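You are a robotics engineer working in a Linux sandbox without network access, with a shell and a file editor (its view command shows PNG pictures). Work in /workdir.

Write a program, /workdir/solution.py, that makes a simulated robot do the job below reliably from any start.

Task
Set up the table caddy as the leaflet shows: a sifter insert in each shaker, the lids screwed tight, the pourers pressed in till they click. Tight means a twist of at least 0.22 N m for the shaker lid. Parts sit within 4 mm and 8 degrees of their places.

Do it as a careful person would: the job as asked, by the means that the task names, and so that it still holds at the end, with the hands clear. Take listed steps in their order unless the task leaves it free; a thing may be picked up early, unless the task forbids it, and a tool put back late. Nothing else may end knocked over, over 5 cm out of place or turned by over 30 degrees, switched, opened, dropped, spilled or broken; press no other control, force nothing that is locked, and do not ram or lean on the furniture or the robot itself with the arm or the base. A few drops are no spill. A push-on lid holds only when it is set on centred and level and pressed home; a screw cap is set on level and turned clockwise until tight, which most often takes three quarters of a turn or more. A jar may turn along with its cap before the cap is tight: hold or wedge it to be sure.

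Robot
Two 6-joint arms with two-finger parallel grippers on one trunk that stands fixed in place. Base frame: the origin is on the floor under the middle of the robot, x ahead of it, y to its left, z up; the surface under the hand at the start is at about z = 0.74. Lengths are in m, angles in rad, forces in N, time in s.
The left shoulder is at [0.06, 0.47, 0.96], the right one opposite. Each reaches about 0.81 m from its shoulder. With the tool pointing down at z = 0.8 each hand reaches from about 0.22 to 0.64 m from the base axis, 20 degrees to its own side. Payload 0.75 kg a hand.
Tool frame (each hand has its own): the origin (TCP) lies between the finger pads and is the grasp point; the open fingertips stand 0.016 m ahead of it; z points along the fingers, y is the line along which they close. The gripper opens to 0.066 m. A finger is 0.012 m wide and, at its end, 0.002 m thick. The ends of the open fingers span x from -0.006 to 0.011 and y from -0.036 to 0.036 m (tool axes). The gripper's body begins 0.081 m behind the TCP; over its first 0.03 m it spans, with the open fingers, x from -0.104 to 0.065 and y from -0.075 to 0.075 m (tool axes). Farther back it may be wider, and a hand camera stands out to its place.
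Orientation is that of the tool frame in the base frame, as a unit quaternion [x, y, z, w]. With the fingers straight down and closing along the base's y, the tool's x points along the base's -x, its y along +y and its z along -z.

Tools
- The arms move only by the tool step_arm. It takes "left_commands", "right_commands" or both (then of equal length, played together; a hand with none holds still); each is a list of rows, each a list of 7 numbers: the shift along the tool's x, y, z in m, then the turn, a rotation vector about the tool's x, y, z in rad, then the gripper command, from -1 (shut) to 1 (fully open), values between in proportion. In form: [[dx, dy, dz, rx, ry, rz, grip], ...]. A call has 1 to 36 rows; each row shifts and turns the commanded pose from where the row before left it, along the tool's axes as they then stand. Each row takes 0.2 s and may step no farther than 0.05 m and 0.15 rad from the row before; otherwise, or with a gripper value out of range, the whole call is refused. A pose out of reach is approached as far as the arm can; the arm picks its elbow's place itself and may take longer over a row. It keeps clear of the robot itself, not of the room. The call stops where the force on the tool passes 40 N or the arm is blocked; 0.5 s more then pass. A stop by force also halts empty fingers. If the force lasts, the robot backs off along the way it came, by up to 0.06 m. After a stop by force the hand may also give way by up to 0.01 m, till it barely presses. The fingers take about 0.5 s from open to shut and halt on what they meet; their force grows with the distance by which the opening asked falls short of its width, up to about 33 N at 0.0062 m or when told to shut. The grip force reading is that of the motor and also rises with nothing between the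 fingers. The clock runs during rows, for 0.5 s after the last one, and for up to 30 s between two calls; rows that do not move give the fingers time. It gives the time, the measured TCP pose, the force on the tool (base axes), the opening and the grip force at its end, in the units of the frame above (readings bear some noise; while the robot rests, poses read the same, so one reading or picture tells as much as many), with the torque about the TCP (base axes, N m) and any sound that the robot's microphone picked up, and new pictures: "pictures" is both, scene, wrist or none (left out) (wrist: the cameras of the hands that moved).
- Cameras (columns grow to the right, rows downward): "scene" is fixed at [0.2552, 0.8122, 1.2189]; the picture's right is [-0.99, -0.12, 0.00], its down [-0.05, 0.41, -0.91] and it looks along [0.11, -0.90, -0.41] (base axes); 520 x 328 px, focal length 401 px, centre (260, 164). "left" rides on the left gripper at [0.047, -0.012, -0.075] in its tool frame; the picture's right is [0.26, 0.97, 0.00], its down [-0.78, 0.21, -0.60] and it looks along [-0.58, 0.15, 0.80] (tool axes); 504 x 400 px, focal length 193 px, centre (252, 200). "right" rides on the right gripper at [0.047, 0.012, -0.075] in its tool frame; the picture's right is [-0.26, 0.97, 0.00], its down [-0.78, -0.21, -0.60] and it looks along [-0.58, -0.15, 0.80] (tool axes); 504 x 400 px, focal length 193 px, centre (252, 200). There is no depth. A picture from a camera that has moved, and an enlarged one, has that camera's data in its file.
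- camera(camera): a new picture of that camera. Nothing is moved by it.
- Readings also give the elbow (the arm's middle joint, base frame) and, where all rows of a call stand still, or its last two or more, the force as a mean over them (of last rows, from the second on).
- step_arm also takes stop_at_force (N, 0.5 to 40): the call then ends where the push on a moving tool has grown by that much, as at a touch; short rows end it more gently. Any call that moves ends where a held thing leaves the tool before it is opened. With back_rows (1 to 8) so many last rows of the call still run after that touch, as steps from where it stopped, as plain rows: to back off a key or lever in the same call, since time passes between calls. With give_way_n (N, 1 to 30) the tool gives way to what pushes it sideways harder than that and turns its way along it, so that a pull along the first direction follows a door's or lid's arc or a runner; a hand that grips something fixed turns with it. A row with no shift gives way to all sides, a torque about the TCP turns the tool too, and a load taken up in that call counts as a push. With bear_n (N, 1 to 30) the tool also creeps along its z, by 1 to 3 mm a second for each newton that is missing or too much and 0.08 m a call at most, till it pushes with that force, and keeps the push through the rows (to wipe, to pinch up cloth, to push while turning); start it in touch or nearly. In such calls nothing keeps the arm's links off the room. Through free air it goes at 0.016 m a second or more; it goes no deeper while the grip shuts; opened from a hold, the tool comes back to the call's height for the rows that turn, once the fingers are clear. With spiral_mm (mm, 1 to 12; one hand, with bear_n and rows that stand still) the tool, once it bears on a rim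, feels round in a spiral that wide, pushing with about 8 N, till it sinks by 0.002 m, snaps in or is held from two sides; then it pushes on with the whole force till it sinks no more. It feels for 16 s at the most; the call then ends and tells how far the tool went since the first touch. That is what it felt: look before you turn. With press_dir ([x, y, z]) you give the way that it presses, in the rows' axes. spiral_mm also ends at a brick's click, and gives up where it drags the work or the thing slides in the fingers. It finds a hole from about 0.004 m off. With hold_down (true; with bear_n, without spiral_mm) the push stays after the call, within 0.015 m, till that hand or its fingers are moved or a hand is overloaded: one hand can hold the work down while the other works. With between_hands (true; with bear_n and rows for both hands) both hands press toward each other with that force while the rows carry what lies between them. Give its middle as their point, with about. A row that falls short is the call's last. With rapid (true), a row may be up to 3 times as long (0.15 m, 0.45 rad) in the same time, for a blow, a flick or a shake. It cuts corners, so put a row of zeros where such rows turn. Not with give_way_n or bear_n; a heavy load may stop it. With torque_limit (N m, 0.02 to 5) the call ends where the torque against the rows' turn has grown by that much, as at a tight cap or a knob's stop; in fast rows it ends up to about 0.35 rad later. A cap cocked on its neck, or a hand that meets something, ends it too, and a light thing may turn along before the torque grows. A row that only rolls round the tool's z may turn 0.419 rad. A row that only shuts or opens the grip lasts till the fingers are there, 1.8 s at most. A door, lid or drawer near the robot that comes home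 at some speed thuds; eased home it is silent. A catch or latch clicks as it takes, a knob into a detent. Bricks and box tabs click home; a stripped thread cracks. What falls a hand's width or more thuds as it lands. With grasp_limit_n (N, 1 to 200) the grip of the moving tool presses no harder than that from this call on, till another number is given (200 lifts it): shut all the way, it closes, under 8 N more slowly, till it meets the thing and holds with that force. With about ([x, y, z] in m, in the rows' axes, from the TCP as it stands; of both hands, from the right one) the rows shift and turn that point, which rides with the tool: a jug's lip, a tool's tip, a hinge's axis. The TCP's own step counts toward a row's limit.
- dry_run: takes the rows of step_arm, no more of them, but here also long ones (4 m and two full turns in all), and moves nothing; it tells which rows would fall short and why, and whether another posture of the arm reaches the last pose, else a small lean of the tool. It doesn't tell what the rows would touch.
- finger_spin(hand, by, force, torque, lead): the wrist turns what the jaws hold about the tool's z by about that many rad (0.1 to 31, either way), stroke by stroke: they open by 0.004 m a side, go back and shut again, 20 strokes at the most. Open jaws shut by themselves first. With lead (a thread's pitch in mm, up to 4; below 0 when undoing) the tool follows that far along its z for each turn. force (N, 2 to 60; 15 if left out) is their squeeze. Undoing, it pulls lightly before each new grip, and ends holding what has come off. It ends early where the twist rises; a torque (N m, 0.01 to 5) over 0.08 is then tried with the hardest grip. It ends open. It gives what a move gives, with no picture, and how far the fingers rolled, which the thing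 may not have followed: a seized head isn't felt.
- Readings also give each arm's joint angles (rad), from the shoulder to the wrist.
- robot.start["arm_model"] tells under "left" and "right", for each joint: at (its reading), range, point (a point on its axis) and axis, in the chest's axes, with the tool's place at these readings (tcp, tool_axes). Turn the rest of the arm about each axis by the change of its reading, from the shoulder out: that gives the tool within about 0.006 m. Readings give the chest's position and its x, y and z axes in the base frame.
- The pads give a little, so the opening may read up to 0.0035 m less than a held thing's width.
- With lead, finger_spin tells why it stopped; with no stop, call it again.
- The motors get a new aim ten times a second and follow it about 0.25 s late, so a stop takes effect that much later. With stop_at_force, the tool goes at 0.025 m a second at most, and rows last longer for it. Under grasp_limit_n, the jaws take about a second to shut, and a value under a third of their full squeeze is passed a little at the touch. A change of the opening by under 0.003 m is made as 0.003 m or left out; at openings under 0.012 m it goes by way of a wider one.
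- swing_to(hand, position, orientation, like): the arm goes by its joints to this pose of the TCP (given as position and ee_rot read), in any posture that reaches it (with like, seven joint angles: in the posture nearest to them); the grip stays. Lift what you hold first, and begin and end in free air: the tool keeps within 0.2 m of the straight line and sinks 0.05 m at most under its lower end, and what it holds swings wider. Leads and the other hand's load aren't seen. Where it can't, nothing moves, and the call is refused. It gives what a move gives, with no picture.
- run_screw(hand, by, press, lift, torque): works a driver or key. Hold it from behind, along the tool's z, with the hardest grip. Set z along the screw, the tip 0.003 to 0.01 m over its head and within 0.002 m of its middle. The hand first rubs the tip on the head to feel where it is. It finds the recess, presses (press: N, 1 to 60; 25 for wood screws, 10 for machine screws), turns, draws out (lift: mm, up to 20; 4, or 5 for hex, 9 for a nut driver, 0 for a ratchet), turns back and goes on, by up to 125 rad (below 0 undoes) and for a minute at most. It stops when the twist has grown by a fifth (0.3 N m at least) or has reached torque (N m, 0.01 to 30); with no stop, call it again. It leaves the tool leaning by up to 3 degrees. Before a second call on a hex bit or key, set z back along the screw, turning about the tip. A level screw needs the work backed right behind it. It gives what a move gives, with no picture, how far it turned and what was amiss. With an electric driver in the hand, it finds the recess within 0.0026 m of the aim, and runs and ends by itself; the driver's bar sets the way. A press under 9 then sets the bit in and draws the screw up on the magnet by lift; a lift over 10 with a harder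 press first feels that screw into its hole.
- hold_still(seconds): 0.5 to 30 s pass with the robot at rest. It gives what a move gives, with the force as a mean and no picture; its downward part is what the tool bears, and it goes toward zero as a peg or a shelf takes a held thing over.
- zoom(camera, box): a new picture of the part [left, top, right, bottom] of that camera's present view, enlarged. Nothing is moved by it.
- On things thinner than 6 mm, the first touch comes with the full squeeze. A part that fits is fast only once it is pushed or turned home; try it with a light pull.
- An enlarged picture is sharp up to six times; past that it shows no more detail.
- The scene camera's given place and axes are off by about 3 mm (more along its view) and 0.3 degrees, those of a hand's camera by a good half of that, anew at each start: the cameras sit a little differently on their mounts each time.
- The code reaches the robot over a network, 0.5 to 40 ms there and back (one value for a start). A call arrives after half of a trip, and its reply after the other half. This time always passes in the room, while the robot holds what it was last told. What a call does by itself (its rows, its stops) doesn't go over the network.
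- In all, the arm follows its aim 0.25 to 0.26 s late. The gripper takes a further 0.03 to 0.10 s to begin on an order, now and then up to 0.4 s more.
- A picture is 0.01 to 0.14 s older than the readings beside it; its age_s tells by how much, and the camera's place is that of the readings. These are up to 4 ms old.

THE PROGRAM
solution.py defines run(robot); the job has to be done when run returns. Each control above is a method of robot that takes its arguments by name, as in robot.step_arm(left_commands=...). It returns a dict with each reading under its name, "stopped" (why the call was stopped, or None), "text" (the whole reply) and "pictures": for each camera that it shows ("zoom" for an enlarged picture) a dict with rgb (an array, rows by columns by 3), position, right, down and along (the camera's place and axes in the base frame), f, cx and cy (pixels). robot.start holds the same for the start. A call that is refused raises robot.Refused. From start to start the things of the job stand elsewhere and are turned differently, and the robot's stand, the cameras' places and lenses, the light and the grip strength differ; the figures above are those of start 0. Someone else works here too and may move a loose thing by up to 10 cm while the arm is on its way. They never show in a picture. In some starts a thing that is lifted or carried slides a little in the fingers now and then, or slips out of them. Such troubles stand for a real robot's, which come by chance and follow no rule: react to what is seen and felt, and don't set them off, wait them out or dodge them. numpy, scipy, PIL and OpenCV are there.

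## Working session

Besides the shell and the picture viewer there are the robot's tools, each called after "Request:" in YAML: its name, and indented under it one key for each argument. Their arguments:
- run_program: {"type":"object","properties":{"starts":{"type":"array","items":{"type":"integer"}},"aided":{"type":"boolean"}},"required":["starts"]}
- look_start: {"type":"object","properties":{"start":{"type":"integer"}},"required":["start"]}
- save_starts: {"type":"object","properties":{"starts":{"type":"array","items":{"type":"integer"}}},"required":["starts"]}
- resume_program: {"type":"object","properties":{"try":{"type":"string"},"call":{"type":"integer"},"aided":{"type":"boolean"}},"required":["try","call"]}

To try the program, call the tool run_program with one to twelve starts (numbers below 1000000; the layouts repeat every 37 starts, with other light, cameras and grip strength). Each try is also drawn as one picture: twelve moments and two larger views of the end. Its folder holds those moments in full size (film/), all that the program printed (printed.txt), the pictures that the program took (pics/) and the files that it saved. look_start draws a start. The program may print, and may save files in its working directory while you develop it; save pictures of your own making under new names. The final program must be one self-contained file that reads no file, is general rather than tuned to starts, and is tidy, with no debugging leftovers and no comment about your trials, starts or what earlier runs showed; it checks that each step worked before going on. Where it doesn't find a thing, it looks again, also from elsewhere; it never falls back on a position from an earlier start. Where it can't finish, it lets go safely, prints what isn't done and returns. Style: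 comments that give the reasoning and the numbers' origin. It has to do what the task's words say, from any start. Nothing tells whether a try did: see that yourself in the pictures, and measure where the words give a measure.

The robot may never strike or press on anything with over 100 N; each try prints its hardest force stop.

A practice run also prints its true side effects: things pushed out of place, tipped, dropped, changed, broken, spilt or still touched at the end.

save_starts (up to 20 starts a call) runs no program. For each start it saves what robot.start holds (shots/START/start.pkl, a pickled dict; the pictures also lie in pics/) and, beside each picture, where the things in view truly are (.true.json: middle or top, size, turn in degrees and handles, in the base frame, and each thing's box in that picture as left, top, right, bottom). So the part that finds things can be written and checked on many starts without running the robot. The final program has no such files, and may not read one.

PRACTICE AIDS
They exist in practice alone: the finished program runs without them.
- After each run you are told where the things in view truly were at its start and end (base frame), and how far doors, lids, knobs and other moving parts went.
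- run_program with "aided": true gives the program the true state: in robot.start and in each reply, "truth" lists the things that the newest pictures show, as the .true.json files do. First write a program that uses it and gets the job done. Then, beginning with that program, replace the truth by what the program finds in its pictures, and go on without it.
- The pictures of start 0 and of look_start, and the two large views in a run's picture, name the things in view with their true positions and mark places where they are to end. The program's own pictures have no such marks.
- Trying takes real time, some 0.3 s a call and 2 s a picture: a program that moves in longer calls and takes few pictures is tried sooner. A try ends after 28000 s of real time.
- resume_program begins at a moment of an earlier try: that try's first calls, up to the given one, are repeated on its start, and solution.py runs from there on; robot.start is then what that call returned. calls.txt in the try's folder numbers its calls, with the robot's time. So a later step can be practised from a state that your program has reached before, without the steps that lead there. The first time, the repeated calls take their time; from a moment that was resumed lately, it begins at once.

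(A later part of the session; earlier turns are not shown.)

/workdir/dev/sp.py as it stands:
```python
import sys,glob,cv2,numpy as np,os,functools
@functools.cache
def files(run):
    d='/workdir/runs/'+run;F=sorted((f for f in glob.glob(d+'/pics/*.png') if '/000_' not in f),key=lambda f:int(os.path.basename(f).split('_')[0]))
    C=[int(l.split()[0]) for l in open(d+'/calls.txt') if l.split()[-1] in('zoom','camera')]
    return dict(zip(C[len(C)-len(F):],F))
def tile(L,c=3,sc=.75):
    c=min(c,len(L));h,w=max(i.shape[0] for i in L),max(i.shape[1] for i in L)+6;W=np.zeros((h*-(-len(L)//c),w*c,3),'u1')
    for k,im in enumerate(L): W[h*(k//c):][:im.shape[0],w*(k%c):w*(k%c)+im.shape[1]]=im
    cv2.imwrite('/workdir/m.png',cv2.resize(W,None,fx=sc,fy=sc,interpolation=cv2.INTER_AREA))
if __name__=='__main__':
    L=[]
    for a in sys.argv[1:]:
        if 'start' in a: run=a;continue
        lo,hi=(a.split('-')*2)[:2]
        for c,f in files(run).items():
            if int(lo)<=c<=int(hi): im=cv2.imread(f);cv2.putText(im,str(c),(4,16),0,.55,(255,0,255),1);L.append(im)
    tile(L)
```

View /workdir/runs/055_start199/film.png

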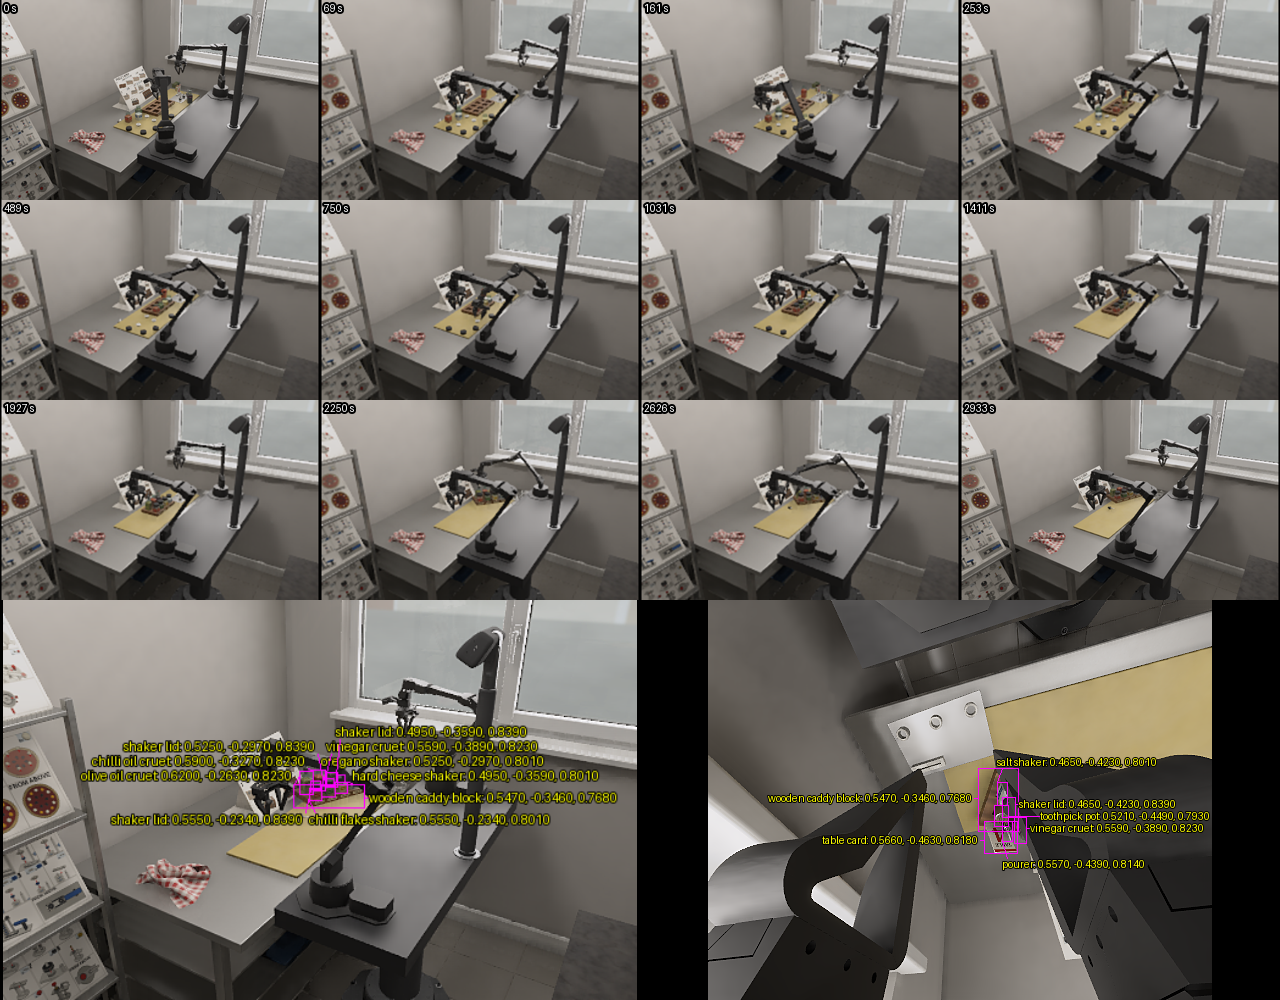

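```bash
cd /workdir && awk '$1>=1239 && $1<=1330' runs/055_start199/log.txt | cut -c1-200 | head -90; echo ......; awk '$1>=1654 && $1<=1760' runs/055_start199/log.txt | cut -c1-200 | head -90
```

```text
1239 1623 SEATED olive oil olive oil 0.6146 [0.4 -0.4 -0.8 -0.2 -1.4 -0.2]
1239 1623 ck cpu 49
1239 1623 ck cpu 49
1239 1623 LEG pourer right 2.203 0.0242 0.024 0.6 [0.379 -0.395 0.790] olive oil [0.506 -0.010 0.866]
1240 1624 way 1 [1.0]
1242 1628 way 1 [1.0]
1245 1633 votes 0 [-3.2] 0.7538
1245 1633 confirm pourer 0.6817 [0.3 1.1 0.6 -0.0 -0.0 -2.9]
1248 1636 votes 3.438 [-0.2 0.4] 0.8523
1248 1636 confirm pourer 0.6892 [0.1 -0.5 0.4 -0.0 -0.0 -0.3]
1250 1638 at [-0.5 -1.2 -1.5 0.1 0.2 -0.0]
1252 1640 grip 0.0155 0.0242 [0.8 -0.3 0.6 0.0 -0.4 -0.1]
1254 1642 way 2 [1.0, 1.0]
1258 1648 held 0.2811 [1.1 -0.2 -3.4 -0.2 -2.5 -0.3] 0.0061
1260 1649 caddy 0.526 [-1.2 1.8 -0.0 0.0 0.1 0.1]
1262 1651  dip [0.8 -0.4 1.3 0.2 -0.1 -0.1] 0.3464
1264 1652  up [1.2 -0.1 -1.6]
1265 1654  in [0.6 2.1 -1.7] [0.8, 0.3, 10.7]
1266 1656  wiggle [0.6 1.7 -2.0]
1270 1659 held 0.1918 [0.4 -0.1 0.1 -0.0 0.1 -0.1] 0.0061
1272 1660 caddy 0.4927 [0.2 0.4 0.3 -0.0 0.1 0.4]
1274 1662  dip [0.4 0.3 0.7 0.2 -0.1 -0.3] -0.0465
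1276 1664  up [0.3 0.4 -2.2]
1277 1665  in [0.3 2.1 -1.9] [0.3, -0.2, 9.6]
1278 1667  wiggle [0.4 2.4 -1.8]
1282 1670 held 0.2555 [-2.8 -0.4 4.0 0.2 -5.3 0.2] 0.0061
1284 1671 caddy 0.4765 [0.5 0.1 0.0 0.0 0.2 0.0]
1286 1674  dip [-0.6 0.4 2.5 0.4 -0.0 -0.0] -1.046
1288 1675  up [-0.4 2.0 -2.1]
1289 1676  in [0.5 2.9 -2.2] [4.5, 1.4, 10.5]
1290 1678  wiggle [0.7 2.1 -2.2]
1294 1682 held 0.1815 [0.0 -0.2 0.1 -0.0 -0.1 -0.1] 0.0061
1296 1683 caddy 0.5161 [0.4 -0.2 0.4 0.1 0.3 0.0]
1298 1685  dip [1.6 -0.1 0.8 0.1 -0.0 0.2] 1.067
1300 1687  up [1.8 -0.9 -2.8]
1301 1688  in [0.5 2.6 -2.6] [-5.9, -4.4, 7.6]
1302 1690  wiggle [0.9 2.5 -2.7]
1306 1693 held 0.1689 [0.1 0.0 0.1 0.0 0.1 0.0] 0.0061
1308 1694 caddy 0.5308 [0.4 0.0 0.8 0.1 0.2 0.3]
1310 1696  dip [-0.6 0.2 0.5 0.2 -0.0 0.1] -1.135
1312 1698  up [-0.3 2.1 -2.2]
1313 1699  in [-0.5 3.1 -2.6] [-7.6, -6.9, 6.9]
1314 1701  wiggle [0.1 3.5 -2.4]
1314 1701 TROUBLE the pourer does not go in
1320 1707 way 1 [1.0]
1322 1711 way 1 [1.0]
1328 1716 way 2 [1.0, 1.0]
......
1654 2100 found 19 ['pourer']
1654 2100 ck cpu 72
1654 2100 LEG pourer right 3.34 0.0242 0.024 -0.45 [0.379 -0.465 0.791] olive oil [0.505 -0.007 0.866]
1655 2109 way 2 [1.0, 1.0]
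1659 2118 votes 1.719 [0.6] 0.4805
1659 2118 confirm pourer 0.8652 [1.0 -0.8 0.3 -0.0 0.0 -1.1]
1662 2120 votes 0 [0.5 -0.7] 0.6281
1662 2120 confirm pourer 0.8667 [0.1 0.3 -0.1 -0.0 0.0 -0.2]
1664 2123 at [0.1 0.4 -0.3 -0.0 -0.1 0.1]
1666 2125 grip 0.0155 0.0242 [0.3 -0.4 0.0 0.2 -0.1 -0.1]
1668 2127 way 2 [1.0, 1.0]
1672 2132 held 0.6835 [0.4 0.4 -0.1 0.7 -0.4 -0.3] 0.0232
1674 2134 caddy 0.4637 [0.2 -1.2 1.9 0.1 -0.2 -1.0]
1676 2136  dip [2.8 -1.9 -0.2 0.1 -0.0 0.0] 2.29
1678 2137  up [3.0 -1.5 -3.8]
1679 2138  in [5.1 -2.0 -4.4] [3.5, 1.6, 9.4]
1680 2140  wiggle [5.5 -2.4 -4.5]
1684 2144 held 0.7014 [-0.4 -0.1 0.1 0.6 -0.2 -0.7] 0.0234
1686 2145 caddy 0.468 [-0.7 0.2 1.7 0.0 -0.3 0.0]
1687 2146 ADRIFT [4.9 -2.6 10.0 0.8 -0.8 -0.4] [8.9 14.2 1.5 -2.9 4.3 3.8]
1689 2148  dip [7.0 -0.1 18.0 1.8 -1.4 -0.8] 7.494
1691 2149  up [6.9 0.2 14.9]
1692 2150  in [2.3 6.6 13.7] [-11.3, -10.8, 13.1]
1693 2152  wiggle [4.1 5.7 13.0]
1697 2156 held 0.6666 [0.4 -0.1 -1.4 -1.0 0.5 1.0] 0.0234
1699 2157 caddy 0.4367 [-0.5 0.0 1.4 -0.1 -0.1 0.0]
1700 2158 ADRIFT [4.4 -0.4 9.3 1.1 -0.7 -0.5] [6.5 8.3 9.2 -6.0 4.1 -0.3]
1702 2160 !! step_arm None snap
1702 2160  dip [6.2 -0.8 17.1 1.6 -0.9 -0.9] 6.353
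1704 2161  up [5.6 -0.1 14.1]
1705 2162  in [2.6 5.1 14.3] [-12.8, -12.9, 13.5]
1706 2165  wiggle [2.8 5.7 14.3]
1710 2168 held 0.6658 [0.0 0.5 0.1 -0.1 0.3 0.0] 0.0234
1712 2169 caddy 0.4611 [0.1 -0.3 1.5 0.1 -0.1 -0.1]
1713 2170 ADRIFT [2.8 -0.9 8.3 0.7 -0.6 0.0] [5.4 9.0 6.5 -4.6 -1.6 6.1]
1715 2172  dip [6.4 -1.1 16.7 1.8 -0.8 -1.2] 6.571
1717 2174  up [6.4 -0.3 14.0]
1718 2175  in [4.6 2.5 13.8] [-10.9, -10.7, 12.7]
1719 2177  wiggle [4.2 4.6 13.9]
1723 2180 held 0.7041 [0.8 0.1 -0.3 -0.9 0.2 1.5] 0.0234
1725 2182 caddy 0.4539 [-0.3 0.1 1.6 0.0 -0.0 0.0]
1726 2183 ADRIFT [3.9 -3.1 8.9 0.6 -0.3 -0.9] [8.3 13.0 1.7 -1.9 -1.3 -8.3]
1728 2185  dip [8.8 -3.1 17.4 1.4 -1.0 -1.4] 9.036
1730 2186  up [9.3 -2.1 14.4]
1731 2187  in [2.7 4.9 14.6] [-12.8, -12.7, 12.6]
1732 2189  wiggle [3.1 5.3 14.7]
1732 2189 TROUBLE the pourer does not go in
1735 2193 way 2 [1.0, 1.0]
1737 2196 !! step_arm stopped in row 3 (right hand): the force on the tool passed its limit at 41 N (the readings are from after the stop); the commanded pose is now the measured one None
1737 2196 TROUBLE stopped in row 3 (right hand): the force on the tool passed its limit at 41 N (the readings are from after the stop); the commanded pose is now the measured one
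1739 2197 way 1 [1.0]
1740 2198 ADRIFT [15.6 19.3 45.7 3.7 -4.9 -2.3] [-24.7 64.5 29.4 -37.6 15.7 -43.4]
1743 2200 held 0.6313 [-0.9 0.2 0.4 -0.6 -0.9 0.3] 0.0234
1744 2201 !! step_arm stopped in row 3 (right hand): the force on the tool passed its limit at 40 N (the readings are from after the stop); the commanded pose is now the measured one None
1744 2201 TROUBLE stopped in row 3 (right hand): the force on the tool passed its limit at 40 N (the readings are from after the stop); the commanded pose is now the measured one
1747 2204 way 1 [1.0]
1748 2205 ADRIFT [16.6 13.7 44.8 3.5 -4.3 -2.9] [-14.5 61.6 34.2 -28.0 4.9 -54.9]
1751 2207 held 0.6576 [-0.2 -0.0 0.4 -0.4 -0.2 0.3] 0.0234
1752 2208 ADRIFT [9.4 -10.7 10.8 0.2 -1.3 -1.1] [24.4 13.4 14.3 2.9 -6.2 0.7]
1754 2211 !! step_arm stopped in row 6 (right hand): the force on the tool passed its limit at 45 N (the readings are from after the stop); the commanded pose is now the measured one None
1754 2211 down [13.7 -10.8 39.0 0.1 -2.3 -1.4]
1760 2215 votes -149.5 [-146.9] 0.2156
1760 2215 confirm pourer 0.1113 [3.7 -0.3 -0.1 0.0 -0.0 1.3]
1760 2215 TROUBLE the pourer has moved
```

```bash
cd /workdir && wc -l src/*.py && grep -n "^def \|^class \|    def " src/70_job.py src/64_planning.py src/62_hand.py src/61_watching.py
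```

```text
   115 src/10_geometry.py
    80 src/20_kinematics.py
   194 src/25_arm.py
   141 src/30_views.py
   189 src/40_calibration.py
   268 src/50_shapes.py
    89 src/55_kinds.py
   170 src/58_world.py
   247 src/60_finding.py
   128 src/61_watching.py
   152 src/62_hand.py
    62 src/63_routes.py
   273 src/64_planning.py
   656 src/70_job.py
  2764 total
src/70_job.py:21:class Mishap(Exception):
src/70_job.py:25:class Job:
src/70_job.py:26:    def __init__(self, robot):
src/70_job.py:34:    def move(self, arm, goal):
src/70_job.py:48:    def feel_hold(self, arm):
src/70_job.py:58:    def park(self, arm):
src/70_job.py:63:    def go(self, arm, goal):
src/70_job.py:69:    def wide_look(self, arm, T):
src/70_job.py:76:    def survey(self):
src/70_job.py:87:    def look_round(self, target, radius, **wishes):
src/70_job.py:99:    def get_to_know(self):
src/70_job.py:115:    def look_closer(self, sightings):
src/70_job.py:126:    def complete(self, views):
src/70_job.py:136:    def search(self, part):
src/70_job.py:164:    def close_look(self, arm, part):
src/70_job.py:168:    def close_looks(self, arm, part):
src/70_job.py:179:    def confirm(self, part, views, far=0.0075):
src/70_job.py:194:    def check_hold(self, arm):
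src/70_job.py:209:    def sight(self, arm, T):
src/70_job.py:227:    def inspect(self, arm, part, doubtful=False):
src/70_job.py:246:    def reach(self, arm, T, width):
src/70_job.py:266:    def lift(self, arm):
src/70_job.py:270:    def let_go(self, arm):
src/70_job.py:277:    def draw_back(self, arm):
src/70_job.py:282:    def aim_at(self, leg, views, far):
src/70_job.py:293:    def fetch(self, leg):
src/70_job.py:324:    def set_down(self, arm, goal, anyhow=False):
src/70_job.py:352:    def has_room(self, arm, poses, *without):
src/70_job.py:356:    def set_aside(self, arm):
src/70_job.py:372:    def ease_in(self, arm, seat, mouth):
src/70_job.py:377:        def at(share, slide, rise, aside=0.0):
src/70_job.py:380:        def offset():
src/70_job.py:383:        def dips(*poses):
src/70_job.py:423:    def click_home(self, arm, T):
src/70_job.py:436:    def put_in(self, arm, seat, goal):
src/70_job.py:467:    def tighten(self, lid):
src/70_job.py:475:        def sunk(more):
src/70_job.py:478:        def at(angle, more=0.0):
src/70_job.py:520:    def point(self, pourer):
src/70_job.py:550:    def slide_caddy(self):
src/70_job.py:575:    def recover(self):
src/70_job.py:596:    def advance(self, seats):
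src/70_job.py:624:    def persist(self, times, action, *args):
src/70_job.py:637:    def work(self):
src/70_job.py:655:def run(robot):
src/64_planning.py:9:def free_spots(heights, radius, count):
src/64_planning.py:21:def put_downs(world, heights, kind, stance=None):
src/64_planning.py:42:def shunned(tools, failed):
src/64_planning.py:47:class Leg:
src/64_planning.py:50:    def __init__(self, cost, part, arm, hold, approach, width, goal, seat):
src/64_planning.py:57:class Planner:
src/64_planning.py:60:    def __init__(self, world, arms):
src/64_planning.py:63:    def remember(self, key, compute):
src/64_planning.py:68:    def taking(self, part):
src/64_planning.py:70:        def compute():
src/64_planning.py:84:    def seat_efforts(self, seat, heights, turn=np.eye(4)):
src/64_planning.py:93:    def seating(self, seat, *others, gone=None):
src/64_planning.py:95:        def compute():
src/64_planning.py:103:    def least(self, seat, *others):
src/64_planning.py:106:    def stops(self, part, seats):
src/64_planning.py:112:        def compute():
src/64_planning.py:127:    def first_leg(self, part, seat, seats):
src/64_planning.py:133:        def leg(costs, turns, goal, to):
src/64_planning.py:152:    def next_leg(self, pairs):
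src/64_planning.py:181:def low_side(seat, arm):
src/64_planning.py:193:def tipped(seat, arm, share=1.0, slide=0.0, rise=0.0, mouth=None):
src/64_planning.py:201:def twist_plan(world, arms, lid):
src/64_planning.py:218:def spout_plan(world, arms, pourer, angle):
src/64_planning.py:227:def seats_cost(world, arms, caddy):
src/64_planning.py:239:def wall_grasp(world, arms, shift):
src/64_planning.py:256:def slide_plan(world, arms):
src/62_hand.py:7:def wire_box(x, y, z, step=0.016):
src/62_hand.py:22:def hand_points(gap):
src/62_hand.py:30:def backed(T, by):
src/62_hand.py:35:def grasp(z, yaw, lean):
src/62_hand.py:40:def pierces(kind, points):
src/62_hand.py:51:class Grasps:
src/62_hand.py:56:    def __init__(self, kind, bands, most_lean):
src/62_hand.py:76:def bottle_grasps(kind, heights):
src/62_hand.py:95:def opening_for(width):
src/62_hand.py:99:def grips(kind, width, gap):
src/62_hand.py:113:def strain(arm, poses):
src/62_hand.py:119:def effort(arm, heights, poses, gap, backs=(0,)):
src/62_hand.py:134:def grasp_efforts(arms, heights, kind, poses, backs=(0, 0.02, 0.045, STAND_OFF), wider=0.0):
src/62_hand.py:150:def cheapest(cost):
src/61_watching.py:3:def without_nearer(view, parts, middle=None):
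src/61_watching.py:11:def evidence(members, moves, straddle):
src/61_watching.py:17:def agreement(members, moves, straddle):
src/61_watching.py:23:def locate(members, middle, search, sigma):
src/61_watching.py:32:def locate_part(world, part, views, far=0.0075):
src/61_watching.py:44:def locate_held(arm, view):
src/61_watching.py:74:def locate_caddy(world, views, middle):
src/61_watching.py:83:def find_caddy(world, views, middle):
src/61_watching.py:100:def seating_error(world, part, views):
src/61_watching.py:110:def spout_turn(world, pourer, views, margin=1.0):
src/61_watching.py:115:    def placed(view):
```

```bash
cd /workdir && sed -n 1,345p src/70_job.py
```

```text
# ---------------------------------------------------------------- the job
# Where each hand looks from: x, y counted outward, z, then its yaw, lean and the lean's heading.
# All of them are 0.1 m or more above the tallest part, and show each spot from several sides.
SURVEY = [(0.46, 0.30, 1.03, -1.4, 0, 0), (0.44, 0.12, 0.99, -0.7, 0.2, 0.8), (0.33, 0.16, 1.05, 0, 0, 0),
          (0.27, 0.28, 1.0, 0, 0.5, 0), (0.33, 0.45, 1.0, -1.0, 0.5, -1.0), (0.45, 0.46, 1.0, -1.7, 0.4, -1.7),
          (0.55, 0.46, 1.0, -0.9, 0.5, -0.9), (0.52, 0.48, 1.02, 0, 0.3, 0), (0.56, 0.29, 1.0, 0, 0.45, 0),
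          (0.48, 0.13, 1.0, 0, 0.4, 0), (0.52, 0.22, 1.0, 0.9, 0.45, 0.9), (0.36, 0.12, 1.0, 1.0, 0.5, 1.0),
          (0.33, 0.05, 0.98, 0.4, 0.4, 0.3), (0.42, 0.10, 0.99, 1.3, 0.25, 1.5), (0.47, 0.08, 0.98, 2.5, 0.45, 0.5),
          (0.63, 0.31, 1.0, 2.8, 0.3, 0.2)]
PARKING = (0.25, 0.48, 1.08)
# N m. Brisk strokes end at SNUG; a slow push then has to reach the 0.22 asked for, with a margin.
SNUG, TIGHT = 0.2, 0.26
THREAD_PITCH, THREAD_LENGTH = 0.003, 0.006  # a lid takes two turns
TAPS = np.array([0, 1, -1, 2, -2, 0.5, -0.5, 3, -3]) * 0.0012  # the slot is 1.5 mm wider than the card
# Where a part is tried that does not go in. A picture is least sure along its line of sight, x here.
RETRIES = np.array([(0, 0, 0), (1, 0, 0), (-1, 0, 0), (0, 1, 0), (0, -1, 0)]) * 0.003
POURER_PLAY = 0.004  # a loose pourer stands this far above its place
SQUASHED = 0.018  # shut on a pourer's collar alone, the gap reads 0.0155 to 0.017


class Mishap(Exception):
    """Something was not as planned. What has been learnt is in the world, to plan anew from."""


class Job:
    def __init__(self, robot):
        self.arms = [Arm(robot, name) for name in ("left", "right")]
        self.world, self.surveys, self.looked_again = None, 0, False
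        self.lost = self.trouble = None  # a part to search for, and what last went wrong
        self.slides = 0  # tries that are left for bringing the caddy within easy reach

    # -------- moving through free air

    def move(self, arm, goal):
        arm.fix_aim()
        self.feel_hold(arm)
        way = [(goal, 1.0)]
        if self.world:
            body = hand_points(max(arm.opening, arm.gap))
            if arm.load:
                body = np.vstack([body, apply(inv(arm.hold), arm.load.kind.body)])
            way = route(arm, self.world.heights(arm.load), arm.goal, goal, body)
        note("way", len(way), [s for _, s in way])  #D
        for T, speed in way:
            arm.travel(T, speed)
            self.feel_hold(arm)

    def feel_hold(self, arm):
        """A bottle that slides down between the pads is caught by its neck, and then hangs lower."""
        kind = arm.load and arm.load.kind
        if kind in BOTTLES and not grips(kind, arm.width, arm.gap):
            z, neck = NECKS[kind]
            if grips(None, neck, arm.gap):
                arm.hold = shifted(arm.hold, UP * (z - apply(arm.hold, UP * PAD)[2]))
            arm.width = arm.gap + 0.001
            raise Mishap(f"the {kind.name} has slid in the fingers")

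    def park(self, arm):
        T = side_pose(arm, *PARKING)
        if norm(between(arm.goal, T)) > 0.05:
            self.move(arm, T)

    def go(self, arm, goal):
        self.park(next(other for other in self.arms if other is not arm))
        self.move(arm, goal)

    # -------- finding things

    def wide_look(self, arm, T):
        """The whole picture, and its upper quarters enlarged: the fingers fill the lower ones."""
        arm.opening = FULL_GAP
        self.go(arm, T)
        arm.rest()
        return [arm.look(), arm.look((0, 0, 0.5, 0.5)), arm.look((0.5, 0, 1, 0.5))]

    def survey(self):
        """The board lies to the right of the robot's middle, so the outer poses are shifted that way.
        Each new survey turns the hands a little, to see what the last one could not."""
        turn, views = (0, -0.35, 0.35)[self.surveys % 3], []
        self.surveys += 1
        for arm, (x, y, z, yaw, *lean) in itertools.product(self.arms, SURVEY):
            T = side_pose(arm, x, y + 0.03 * arm.side * (y > 0.2), z, yaw + turn, *lean)
            if not turn or np.isfinite(strain(arm, T)):
                views += self.wide_look(arm, T)
        return views

    def look_round(self, target, radius, **wishes):
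        """Three close views of a place."""
        views = []
        for arm, T in viewpoints(self.arms, self.world.heights(), target, 3, 0.17 + 0.5 * radius, **wishes):
            arm.opening = FULL_GAP
            self.go(arm, T)
            arm.rest()
            views.append(arm.look_at(target, radius))
        if not views:
            raise Mishap("no hand gets to see the place")
        return views

    def get_to_know(self):
        for arm in self.arms:
            arm.errors = np.zeros_like(arm.errors)
        views = self.survey()
        found = calibrate(views[::3], self.arms)
        if found is None:
            raise Mishap("the caddy is not to be seen")
        for view in views:
            view.T = view.true_pose()
        world = World(found[1], found[0])
        world.tray, world.leaflet = find_tray(views[::3], world), find_leaflet(views[::3], world)
        if world.tray is None:
            raise Mishap("the tray is not to be seen")
        self.world = world
        self.complete(views)

    def look_closer(self, sightings):
        """Looks at places from three sides, while their parts are lacking. Returns the views."""
        views = []
        for match, kind, middle in sightings:
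            if kind in self.world.lacking:
                note("faint", kind.name, match, middle)  #D
                closer = self.look_round(middle, 0.08)
                find_parts(closer, self.world, middle, 0.035)
                views += closer
        return views

    def complete(self, views):
        """Finds the parts that are lacking in a survey."""
        world = self.world
        known, world.doubts = list(world.parts), []
        views = views + self.look_closer(find_parts(views, world)[:6])
        find_parts(views, world, share=0.8)  # the likeliest place will do now; the hand looks before it grips
        world.holders += [(p.kind, p.pose) for p in world.of(*HOLDERS)
                          if p not in known and p.pose[2, 2] > 0.99 and past_edge(world.tray, TRAY_SIZE, p.middle) < 0]
        note("found", len(world.parts), [k.name for k in world.lacking])  #D

    def search(self, part):
        """For a part that does not show where it was. It may be there after all; else it is
        first sought nearby, as it may have fallen, or have been moved by 0.1 m."""
        world, kind = self.world, part.kind
        world.parts.remove(part)
        known, middle = list(world.parts), np.r_[part.middle[:2], BOARD_Z + 0.02]
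        world.doubts = [level(ring(0.14) + middle[:2], BOARD_Z + kind.height)]
        views = [view for arm, T in viewpoints(self.arms, world.heights(), middle + UP * kind.height, 4)
                 for view in self.wide_look(arm, T)]
        world.doubts = []
        match, T = locate_part(world, part, nearest_views(views, part.middle))
        note("still", kind.name, match)  #D
        if match > 0.9 * kind.sure and not part.trusted:
            part.pose, part.trusted = T, True
            world.parts.append(part)
            return
        # Some places show in one view only, so that even a good match may lie at the wrong depth.
        self.look_closer([f for f in find_parts(views, world, middle, 0.16, np.inf) if f[1] is kind][:3])
        if kind in world.lacking:
            self.complete(self.survey())
        for found in world.of(kind):
            if found not in known:
                note("REFOUND", found.kind.name, found.middle, found.middle - part.middle, found.pose[2, 2])  #D
                if norm(found.middle - part.middle) < 0.01:
                    found.trusted, found.failed = True, part.failed

    # -------- close looks

    def close_look(self, arm, part):
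        arm.rest()
        return [arm.look_at(part.middle, part.kind.radius + 0.012)]

    def close_looks(self, arm, part):
        """The card stands edge-on to the hand that grips it, so it is also seen from either side."""
        here, views = arm.goal, []
        if part.kind is CARD:
            poses = here @ pose([[0, 0.08, 0], [0, -0.08, 0]])
            for T in poses[np.isfinite(effort(arm, self.world.heights(), poses, arm.opening))]:
                self.move(arm, T)
                views += self.close_look(arm, part)
            self.move(arm, here)
        return views + self.close_look(arm, part)

    def confirm(self, part, views, far=0.0075):
        """Measures a part anew from close by."""
        before = part.pose
        if part.kind is POURER and before[2, 2] > 0.99:  # it may point another way altogether
            turn = spout_turn(self.world, part, views, 2)[1]
            part.pose = before @ pose(R=rot_z(turn * (abs(turn) > 0.3)))
        match, T = locate_part(self.world, part, views, 0.0025 if part.seat else far)
        note("confirm", part.kind.name, match, between(part.pose, T) * DEG)  #D
        if match > 0.6 * part.kind.sure:
            self.world.holders = [(kind, T if H is before else H) for kind, H in self.world.holders]
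            part.pose = T
        elif not part.trusted:
            self.lost = part
            raise Mishap(f"the {part.kind.name} has moved")

    def check_hold(self, arm):
        """Measures how the part lies in the fingers. Returns whether it has slid or pivoted."""
        part, before = arm.load, arm.hold
        arm.rest()
        if arm.gap < NO_GAP:
            raise Mishap(f"the {part.kind.name} has slipped out")
        view = arm.look_at(apply(arm.load_pose, part.kind.middle), part.kind.radius + 0.012)
        match, hold = locate_held(arm, view)
        note("held", match, between(inv(arm.hold), inv(hold)) * DEG, arm.gap)  #D
        if match > 0.7 * part.kind.sure:
            arm.hold = hold
        part.pose = arm.load_pose
        change = between(before, arm.hold)
        return norm(change[:3]) > 0.005 or norm(change[3:]) > 0.12

    def sight(self, arm, T):
        """Measures the caddy anew. Returns a pose that rides on it, as it lies for this arm."""
        world, local = self.world, inv(self.world.caddy) @ T
        arm.rest()
        views = [arm.look()]
        match, caddy = locate_caddy(world, views, T[:3, 3])
        note("caddy", match, between(T, caddy @ local) * DEG)  #D
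        if match < 0.4:
            match, caddy = max((match + 0.1, caddy), find_caddy(world, views, T[:3, 3]), key=lambda f: f[0])
            note("caddy wide", match, between(T, caddy @ local) * DEG)  #D
        if match < 0.35:
            return T
        world.move_caddy(caddy)
        if norm((caddy @ local - T)[:3, 3]) > 0.02:
            self.slides = 3
            raise Mishap("the caddy has moved")
        return caddy @ local

    def inspect(self, arm, part, doubtful=False):
        """Checks that a part sits in its place, to the task's 4 mm and 8 degrees. One picture may be
        off by as much, so a doubt is settled from three more sides. Returns its pose if it sits badly."""
        seen = copy.copy(part)
        seen.pose = self.sight(arm, part.pose)
        match, error = seating_error(self.world, seen, self.close_looks(arm, part))
        note("SEATED", part.kind.name, part.seat.name, match, error * DEG)  #D
        if doubtful or match < 0.8 * part.kind.sure or norm(error[:3]) > 0.005 or norm(error[3:]) > 0.12:
            match, error = seating_error(self.world, part, self.look_round(part.middle, part.kind.radius + 0.02))
            note("AGAIN", match, error * DEG)  #D
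            if match < 0.5 * part.kind.sure:
                self.lost = part
                raise Mishap(f"the {part.kind.name} is not in its place")
            if norm(error[:3]) > 0.004 or norm(error[3:]) > 0.14:
                return nudged(pose(part.middle), error) @ pose(-part.middle) @ part.pose
        return None

    # -------- taking and putting

    def reach(self, arm, T, width):
        """The last stretch to a grasp, slowly; then the fingers shut. Returns the miss, in tool axes."""
        arm.engaged, arm.width = True, width
        arm.line(backed(T, 0.012), step=0.008)
        arm.trim()
        for _ in range(2):
            arm.line(T, step=0.005)
            miss = between(np.eye(4), inv(T) @ arm.pose)
            note("at", miss * DEG)  #D
            if norm(miss[:3]) < 0.0045:
                break
            arm.trim()
            arm.line(backed(T, 0.012), step=0.008)
        else:
            raise Mishap("the hand does not get to its grasp")
        arm.grip(0)
        arm.rest()
        note("grip", arm.gap, width, between(T, arm.pose) * DEG)  #D
        return miss

    def lift(self, arm):
        arm.line(shifted(arm.goal, UP * LIFT), step=0.007)
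        arm.engaged = False

    def let_go(self, arm):
        """The hand first stops pushing, so that it does not spring against the part as it opens."""
        arm.load = None
        arm.line(arm.pose)
        arm.grip(max(opening_for(arm.width), arm.opening))
        self.draw_back(arm)

    def draw_back(self, arm):
        T, arm.engaged = arm.goal, False
        arm.line(backed(T, 0.015), step=0.008)
        arm.line(backed(T, STAND_OFF), step=0.02)

    def aim_at(self, leg, views, far):
        """The tool's pose for a grasp, by close looks at the part."""
        part = leg.part
        self.confirm(part, views, far)
        T, heights = part.pose @ leg.taking, self.world.heights(part, *(part.seat.under if part.seat else []))
        room = effort(leg.arm, heights, T[None], leg.arm.opening, (0, 0.02, 0.045))
        if not np.isfinite(room) or norm(between(leg.arm.goal, T)[3:]) > 0.4:
            part.failed.append(T)
            raise Mishap(f"the {part.kind.name} needs another grasp")
        return T

    def fetch(self, leg):
        arm, part = leg.arm, leg.part
        arm.opening = leg.opening
        self.go(arm, backed(part.pose @ leg.taking, STAND_OFF))
        views = self.close_looks(arm, part)
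        arm.line(backed(self.aim_at(leg, views, 0.0075), 0.03), step=0.015)
        arm.engaged, arm.width = True, leg.width
        arm.trim()
        T = self.aim_at(leg, views + self.close_look(arm, part), 0.0025)
        part.failed.append(T)  # until it is known to have worked
        # A fingertip's corner that gets below a pourer's collar also pinches its holder, and would lift the
        # tray. That is the likelier the more the hand leans; it shows in the gap, as steel does not squash.
        housed = part.kind is POURER and not part.seat and part.pose[2, 2] > 0.99
        rise = UP * 0.004 * max(-T[2, 0], 0) * housed
        miss = self.reach(arm, shifted(T, rise), leg.width)
        for _ in range(2 * housed):
            if arm.gap > SQUASHED:
                arm.grip(leg.opening)
                rise += UP * 0.0015
                miss = self.reach(arm, shifted(T, rise), leg.width)
        if not grips(part.kind, leg.width, arm.gap):
            if arm.gap < NO_GAP or len(part.failed) > 1:
                self.lost = part
            raise Mishap(f"the fingers missed the {part.kind.name}")
        # The pads centre the part and square it; the rest of the hand's miss stays in the hold.
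        arm.load, arm.taken_at = part, shifted(T, rise)
        arm.hold = shifted(leg.hold, rise) @ nudged(np.eye(4), miss * [1, 0, 1, 0, 1, 0])
        part.seat, part.done, part.finished, part.trusted = None, False, False, False
        part.turned, part.strokes, part.failed = 0.0, 0, []
        self.lift(arm)

    def set_down(self, arm, goal, anyhow=False):
        part = arm.load
        pocket = self.world.on_caddy(goal) and goal[2, 3] < CADDY_Z - 0.01
        sunk = pocket or part.kind in HOLDERS
        self.go(arm, shifted(goal, UP * (0.025 + 0.02 * sunk)) @ arm.hold)
        arm.trim()
        if not anyhow and self.check_hold(arm) and not self.has_room(arm, [goal]):
            raise Mishap(f"the {part.kind.name} has slid in the fingers")
        if self.world.on_caddy(goal):
            goal = self.sight(arm, goal)
        arm.engaged = True
        arm.line(shifted(goal, UP * (0.008 + 0.018 * sunk)) @ arm.hold, step=0.008)
        arm.trim()
        try:
            arm.line(shifted(goal, -UP * 0.002) @ arm.hold, step=0.004)
        except Stopped:
            pass  # it has landed early
        note("down", between(goal, arm.load_pose) * DEG)  #D
        if pocket and not anyhow and (arm.load_pose - goal)[2, 3] > 0.008:
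            part.failed.append(goal @ arm.hold)
            raise Mishap(f"the {part.kind.name} has landed on a pocket's rim")
        part.pose = shifted(goal, (arm.load_pose - goal)[:3, 3] * [1, 1, 0])
```

```bash
cd /workdir && sed -n 345,660p src/70_job.py
```

```text
        part.pose = shifted(goal, (arm.load_pose - goal)[:3, 3] * [1, 1, 0])
        if 0.75 < goal[2, 2] < 0.9 and not anyhow:  # it rocks back about its lowest point
            low = min(apply(part.pose, part.kind.hull), key=lambda p: p[2])
            part.pose = pose(low, rot(unit(np.cross(goal[:3, 2], UP)) * np.arccos(goal[2, 2]))) @ pose(-low) @ part.pose
        self.let_go(arm)
        self.confirm(part, self.close_looks(arm, part))

    def has_room(self, arm, poses, *without):
        heights = self.world.heights(arm.load, *without)
        return np.isfinite(effort(arm, heights, np.array(poses) @ arm.hold, opening_for(arm.width))).all()

    def set_aside(self, arm):
        """Frees a hand: with the part upright, or else tilted as it is held, or else back where it was."""
        part = arm.load
        heights = self.world.heights(part)
        held = arm.load_pose[:3, :3]
        for stance in (None, [R @ held for R in turned(2 * np.pi, 12)]):
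            poses = put_downs(self.world, heights, part.kind, stance)
            if stance is None:
                count = round(2 * np.pi / part.kind.period) if part.kind.period else 12
                poses = np.vstack([poses @ pose(R=R) for R in turned(2 * np.pi, count)])
            cost = effort(arm, heights, poses @ arm.hold, opening_for(arm.width), (0, 0.03, STAND_OFF))
            cost += 5 * norm(poses[:, :3, 3] - part.middle) + shunned(poses @ arm.hold, part.failed)
            if np.isfinite(cost).any():
                return self.set_down(arm, poses[cost.argmin()])
        self.set_down(arm, arm.taken_at @ inv(arm.hold), True)

    def ease_in(self, arm, seat, mouth):
        """Returns the mouth as it was felt if the part has gone in, else None."""
        inside, dip, past, upright = EASING[seat.kind][2:]
        way, deep = np.sign(inside), seat.depth - POURER_PLAY * (seat.kind is POURER)

        def at(share, slide, rise, aside=0.0):
            return shifted(tipped(seat, arm, share, slide, rise, mouth), mouth[:3, 1] * aside) @ arm.hold

        def offset():
            return (arm.load_pose - mouth)[:3, 3]

        def dips(*poses):
            arm.line(*poses, step=0.004)
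            note(" dip", between(arm.goal, arm.pose) * DEG, offset() @ mouth[:3, 1] * 1e3)  #D
            return arm.pose[2, 3] - arm.goal[2, 3] < 0.003

        arm.engaged = True
        arm.line(at(1, -inside, 0.006), step=0.006)
        arm.trim()
        if seat.kind is CARD:  # its slot is too narrow to be sure of, so the corner taps for it
            miss = 0.0
            for aside in TAPS:
                free, felt = dips(at(1, -inside, -dip / 2, aside - miss)), offset() @ mouth[:3, 1]
                if free and dips(at(1, -inside, -dip, aside - miss)):
                    break
                arm.line(at(1, -inside, 0.005, aside - miss), step=0.006)
                miss += (felt - aside) / 2
            else:
                return None
            mouth = shifted(mouth, mouth[:3, 1] * (offset() @ mouth[:3, 1]))
        else:
            dips(at(1, -inside, -dip))
        arm.line(at(1, way * (past + 0.0008), -dip), step=0.002)
        arm.line(at(0, way * past, -upright), step=0.003)
        note(" up", offset() * 1e3)  #D
        # The wall has shown where the mouth is; the part goes down with a little play from it.
        side = low_side(seat, arm) * way
        mouth = shifted(mouth, offset() * [1, 1, 0] - side * past * 0.6)
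        for depth in sorted({min(deep, 0.011), deep}):  # a part that is caught is not forced
            T = shifted(mouth, -UP * depth)
            arm.line(T @ arm.hold, step=0.004)
            note(" in", offset() * 1e3, arm.reply[arm.name + "_ft_force"])  #D
            if -offset()[2] < depth - 0.0035 and seat.kind is not CARD:
                # A turn to and fro frees it, and a pull towards the wall draws its far side off the rim.
                arm.line(*(shifted(T, side * past * abs(k)) @ pose(R=rot_z(0.06 * k)) @ arm.hold for k in (1, -1, 0)), step=0.004)
                note(" wiggle", offset() * 1e3)  #D
            # A pourer has to be nearly down: it jumps out if it is pressed while cocked.
            if -offset()[2] < depth * (0.9 if seat.kind is POURER else 0.75) - 0.003:
                return None
        return mouth

    def click_home(self, arm, T):
        """A pourer snaps in at about 14 N. Returns whether it has."""
        for force in (4, 10, 16, 22, 28):
            clicked = arm.clicks
            try:
                arm.press(T, force)
            except Stopped:
                break
            note(" press", force, between(T, arm.pose) * DEG, arm.reply.get("heard"))  #D
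            if clicked:
                break
        return arm.clicks > 0

    def put_in(self, arm, seat, goal):
        part, turn = arm.load, inv(seat.pose) @ goal
        for attempt, retry in enumerate(RETRIES):
            hover = tipped(seat, arm, rise=0.022, mouth=seat.mouth @ turn) @ arm.hold
            if attempt:
                self.lift(arm)
                arm.line(hover, step=0.008)
            else:
                self.go(arm, hover)
            arm.trim()
            if self.check_hold(arm) and not self.has_room(arm, [seat.pose @ turn, tipped(seat, arm) @ turn], *seat.under):
                raise Mishap(f"the {part.kind.name} has slid in the fingers")
            arm.clicks = 0
            mouth = self.sight(arm, seat.mouth @ turn)
            ahead = heading((mouth - arm.pose @ arm.mount)[:2, 3])
            mouth = self.ease_in(arm, seat, shifted(mouth, rot_z(ahead) @ (retry * ([2.5, 0, 0] if part.kind is CARD else 1))))
            if mouth is not None:
                break
        else:
            seat.failed.append(seat.pose @ turn @ arm.hold)
            raise Mishap(f"the {part.kind.name} does not go in")
        # A pourer that only waits here is still turned wrongly, and stays loose.
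        part.done = part.kind is not POURER or bool(
            turn[0, 0] > 0.99 and self.click_home(arm, shifted(mouth, -UP * seat.depth) @ arm.hold))
        part.pose, part.seat = shifted(seat.pose @ turn, UP * POURER_PLAY * (not part.done)), seat
        self.let_go(arm)
        astray = None if part.kind is POURER else self.inspect(arm, part)
        if astray is not None:
            part.pose, part.done = astray, False
            raise Mishap(f"the {part.kind.name} sits badly")

    def tighten(self, lid):
        """Stroke by stroke; the square pocket keeps the shaker from turning along."""
        arm, holds = twist_plan(self.world, self.arms, lid)
        if arm is None:
            raise Mishap("no hand can turn the lid")
        stroke, push = np.arange(1, 2 * len(holds) - 1) * np.pi / 24, np.arange(1, 13) * np.pi / 96
        note("twist", arm.name, stroke[-1], holds[0, 2, 2])  #D

        def sunk(more):
            return min(THREAD_PITCH * (lid.turned + more) / (2 * np.pi), THREAD_LENGTH)

        def at(angle, more=0.0):
            return pose(top[:3, 3] - UP * sunk(more), rot_z(-angle) @ top[:3, :3]) @ holds[0]

        arm.opening = LID_OPENING
        self.go(arm, backed(lid.pose @ holds[0], STAND_OFF))
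        top = shifted(self.sight(arm, lid.pose), UP * sunk(0))
        arm.engaged, arm.width = True, GRASPS[LID].width[0]
        arm.line(backed(at(0), 0.02), step=0.015)
        arm.trim()
        arm.line(at(0), step=0.006)
        snug, snugs = False, 0
        while True:
            arm.trim()
            arm.grip(0)
            if not grips(LID, arm.width, arm.gap):
                raise Mishap("the fingers missed the lid")
            held = arm.pose
            stopped = arm.twist([at(a, a) for a in (push if snug else stroke)], TIGHT if snug else SNUG)
            angle = wrap(heading(at(0)[:, 1]) - heading(arm.pose[:, 1]) - 1) + 1
            drift = norm(((arm.pose - held) @ inv(holds[0]))[:2, 3])
            lid.pose = shifted(lid.pose, UP * (sunk(0) - sunk(angle)))
            lid.turned += angle
            note(" stroke", angle, lid.turned, snug, stopped, arm.gap, drift * 1e3, between(at(angle), arm.pose) * DEG, arm.reply[arm.name + "_torque"][2])  #D
            if drift > 0.012:
                raise Mishap("the lid drags the hand aside")
            arm.grip(LID_OPENING)
            # Weak fingers may slip before the slow push is felt; brisk strokes overshoot, and so do as well.
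            snugs += stopped
            if (snug and stopped) or snugs > 3 or lid.turned > 7 * np.pi:
                break
            snug = stopped
            arm.line(*[at(a) for a in np.linspace(angle, 0, int(abs(angle) / 0.125) + 2)])
        self.draw_back(arm)
        note("TIGHT", lid.turned, snugs)  #D
        lid.pose, lid.finished = shifted(lid.pose, UP * (sunk(0) - THREAD_LENGTH)), True
        doubtful = not 3 * np.pi < lid.turned < 6 * np.pi
        astray = self.inspect(arm, lid, doubtful)
        if doubtful and astray is not None:
            lid.pose, lid.done, lid.finished = astray, False, False
            lid.seat.failed.append(lid.pose @ holds[0])
            raise Mishap("the lid has not taken the thread")

    def point(self, pourer):
        """A pourer rolls by some degrees on its way in, and can still be turned once it has clicked.
        Its spout is measured best from the front or from above."""
        world, place = self.world, pourer.seat.pose
        match, turn = spout_turn(world, pourer, self.look_round(pourer.middle, 0.045, front=pourer.pose[:3, 0]))
        if match < 0.6 * POURER.sure and not pourer.trusted:
            self.lost = pourer
            raise Mishap("the pourer is not in its place")
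        pourer.pose = pourer.pose @ pose(R=rot_z(turn))
        miss = wrap(heading(place[:, 0]) - heading(pourer.pose[:, 0]))
        angle = np.clip(miss, -0.6, 0.6)
        arm, run = spout_plan(world, self.arms, pourer, angle)
        note("POINT", pourer.seat.name, match, np.degrees(miss), arm and arm.name)  #D
        # Of the task's 8 degrees, 3 are aimed for; 6 do where it is hard to turn.
        pourer.finished = abs(miss) < (0.105 if arm is None or pourer.strokes > 1 else 0.052)
        if pourer.finished:
            return
        if arm is None:
            raise Mishap("no hand can turn the pourer")
        pourer.strokes += 1
        arm.opening = opening_for(GRASPS[POURER].width[0])
        self.go(arm, backed(run[0], STAND_OFF))
        run = self.sight(arm, run[0]) @ inv(run[0]) @ run
        self.reach(arm, run[0], GRASPS[POURER].width[0])
        if not grips(POURER, arm.width, arm.gap):
            raise Mishap("the fingers missed the pourer")
        arm.line(*run[1:], step=0.004)
        pourer.pose = pourer.pose @ pose(R=rot_z(angle))
        self.let_go(arm)

    def slide_caddy(self):
        plan = slide_plan(self.world, self.arms)
        if plan is None:
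            return
        shift, arm, T, width = plan
        note("SLIDE", arm.name, shift, T[:3, 3])  #D
        arm.opening = opening_for(width)
        self.go(arm, backed(T, STAND_OFF))
        T = self.sight(arm, T)
        self.reach(arm, T, width)
        if not grips(None, width, arm.gap):
            raise Mishap("the fingers missed the caddy's wall")
        hold = inv(self.world.caddy) @ arm.pose
        goal = arm.pose[:3, 3] + shift
        for _ in range(3):  # the soft arm lags behind its aim
            miss = (goal - arm.pose[:3, 3]) * [1, 1, 0]
            if norm(miss) > 0.003:
                arm.line(shifted(arm.goal, miss), step=0.004)
                self.world.move_caddy(arm.pose @ inv(hold))
                note(" slid", (goal - arm.pose[:3, 3]) * 1e3, arm.reply[arm.name + "_ft_force"])  #D
        self.let_go(arm)
        self.sight(arm, self.world.caddy)

    # -------- the whole

    def recover(self):
        """Frees the hands, and finds what has been lost."""
        for arm in self.arms:
            if arm.load:
                arm.grip(0)
                arm.load.pose = arm.load_pose
                # A bottle that slips while it is lifted stands again, and the fingers close on its neck.
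                if arm.gap < NO_GAP or (arm.engaged and not grips(arm.load.kind, arm.width, arm.gap)):
                    self.lost, arm.load = arm.load, None
            if arm.engaged:
                arm.engaged = False
                if arm.load:
                    self.lift(arm)
                else:
                    self.let_go(arm)
            if arm.load:
                self.set_aside(arm)
        if self.lost:
            part, self.lost = self.lost, None
            self.search(part)

    def advance(self, seats):
        """One move towards finishing these seats. Returns whether there was one."""
        world, seats = self.world, [s for s in seats if len(s.failed) < 4]  # more tries would only do harm
        loose = [s.occupant for s in seats if s.filled and not s.finished]
        if loose:
            (self.tighten if loose[0].kind is LID else self.point)(loose[0])
            return True
        empty = [s for s in seats if not s.filled and (s.below is None or s.below.filled)]
        if empty and self.slides:
            self.slides -= 1
            self.slide_caddy()
            self.slides = 0
        leg = Planner(world, self.arms).next_leg([(p, s) for s in empty for p in world.of(s.kind) if not p.done])
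        if leg is None:
            if empty and not self.looked_again:  # a part may be lacking, or things may stand otherwise than known
                views, self.looked_again = self.survey(), True
                world.parts = [p for p in world.parts if world.on_caddy(p.pose) or p.kind not in [s.kind for s in empty]]
                self.complete(views)
                return True
            return False
        note("LEG", leg.part.kind.name, leg.arm.name, leg.cost, leg.width, apply(leg.hold, UP * PAD)[2], np.arctan2(-leg.hold[2, 0], -leg.hold[2, 2]), leg.part.middle, leg.seat and leg.seat.name, leg.goal[:3, 3])  #D
        self.fetch(leg)
        if leg.seat:
            self.put_in(leg.arm, leg.seat, leg.goal)
        else:
            self.set_down(leg.arm, leg.goal)
        return True

    def persist(self, times, action, *args):
        """Repeats an action while it has more to do or goes wrong, so many times at most."""
        for _ in range(times):
            try:
                self.recover()
                checkpoint(self)  #D
                if not action(*args):
                    return
            except Exception as trouble:  # a mishap, a stop, or a fit that breaks down on a poor picture
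                note("TROUBLE", str(trouble))  #D
                isinstance(trouble, (Mishap, Stopped)) or (note("EXC", traceback.format_exc()), print("EXC", repr(trouble)))  #D
                self.trouble = str(trouble)

    def work(self):
        if self.world is None:
            self.persist(3, self.get_to_know)
        for seats in self.world.steps if self.world else []:
            self.looked_again = False
            if seats[0].kind in (SHAKERS[0], POT):  # the board has most room at first, and once it is cleared of lids
                self.slides = 3
            self.persist(6 * len(seats) + 8, self.advance, seats)
        for arm in self.arms:
            self.persist(3, self.park, arm)
        if self.world is None:
            print(f"Nothing is done: {self.trouble}.")
            return
        left = [s.name if s.below is None else f"{s.kind.name} of the {s.name}"
                for seats in self.world.steps for s in seats if not s.finished]
        print("Not done: " + ", ".join(left) + "." if left else "The caddy is set up.")


def run(robot):
    Job(robot).work()
```

```bash
cd /workdir && python3 dev/sp.py 055_start199 1245 1248 1253-1260 1270 1282 1316-1322 2>&1 | tail -3
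```

```text
(no output)
```

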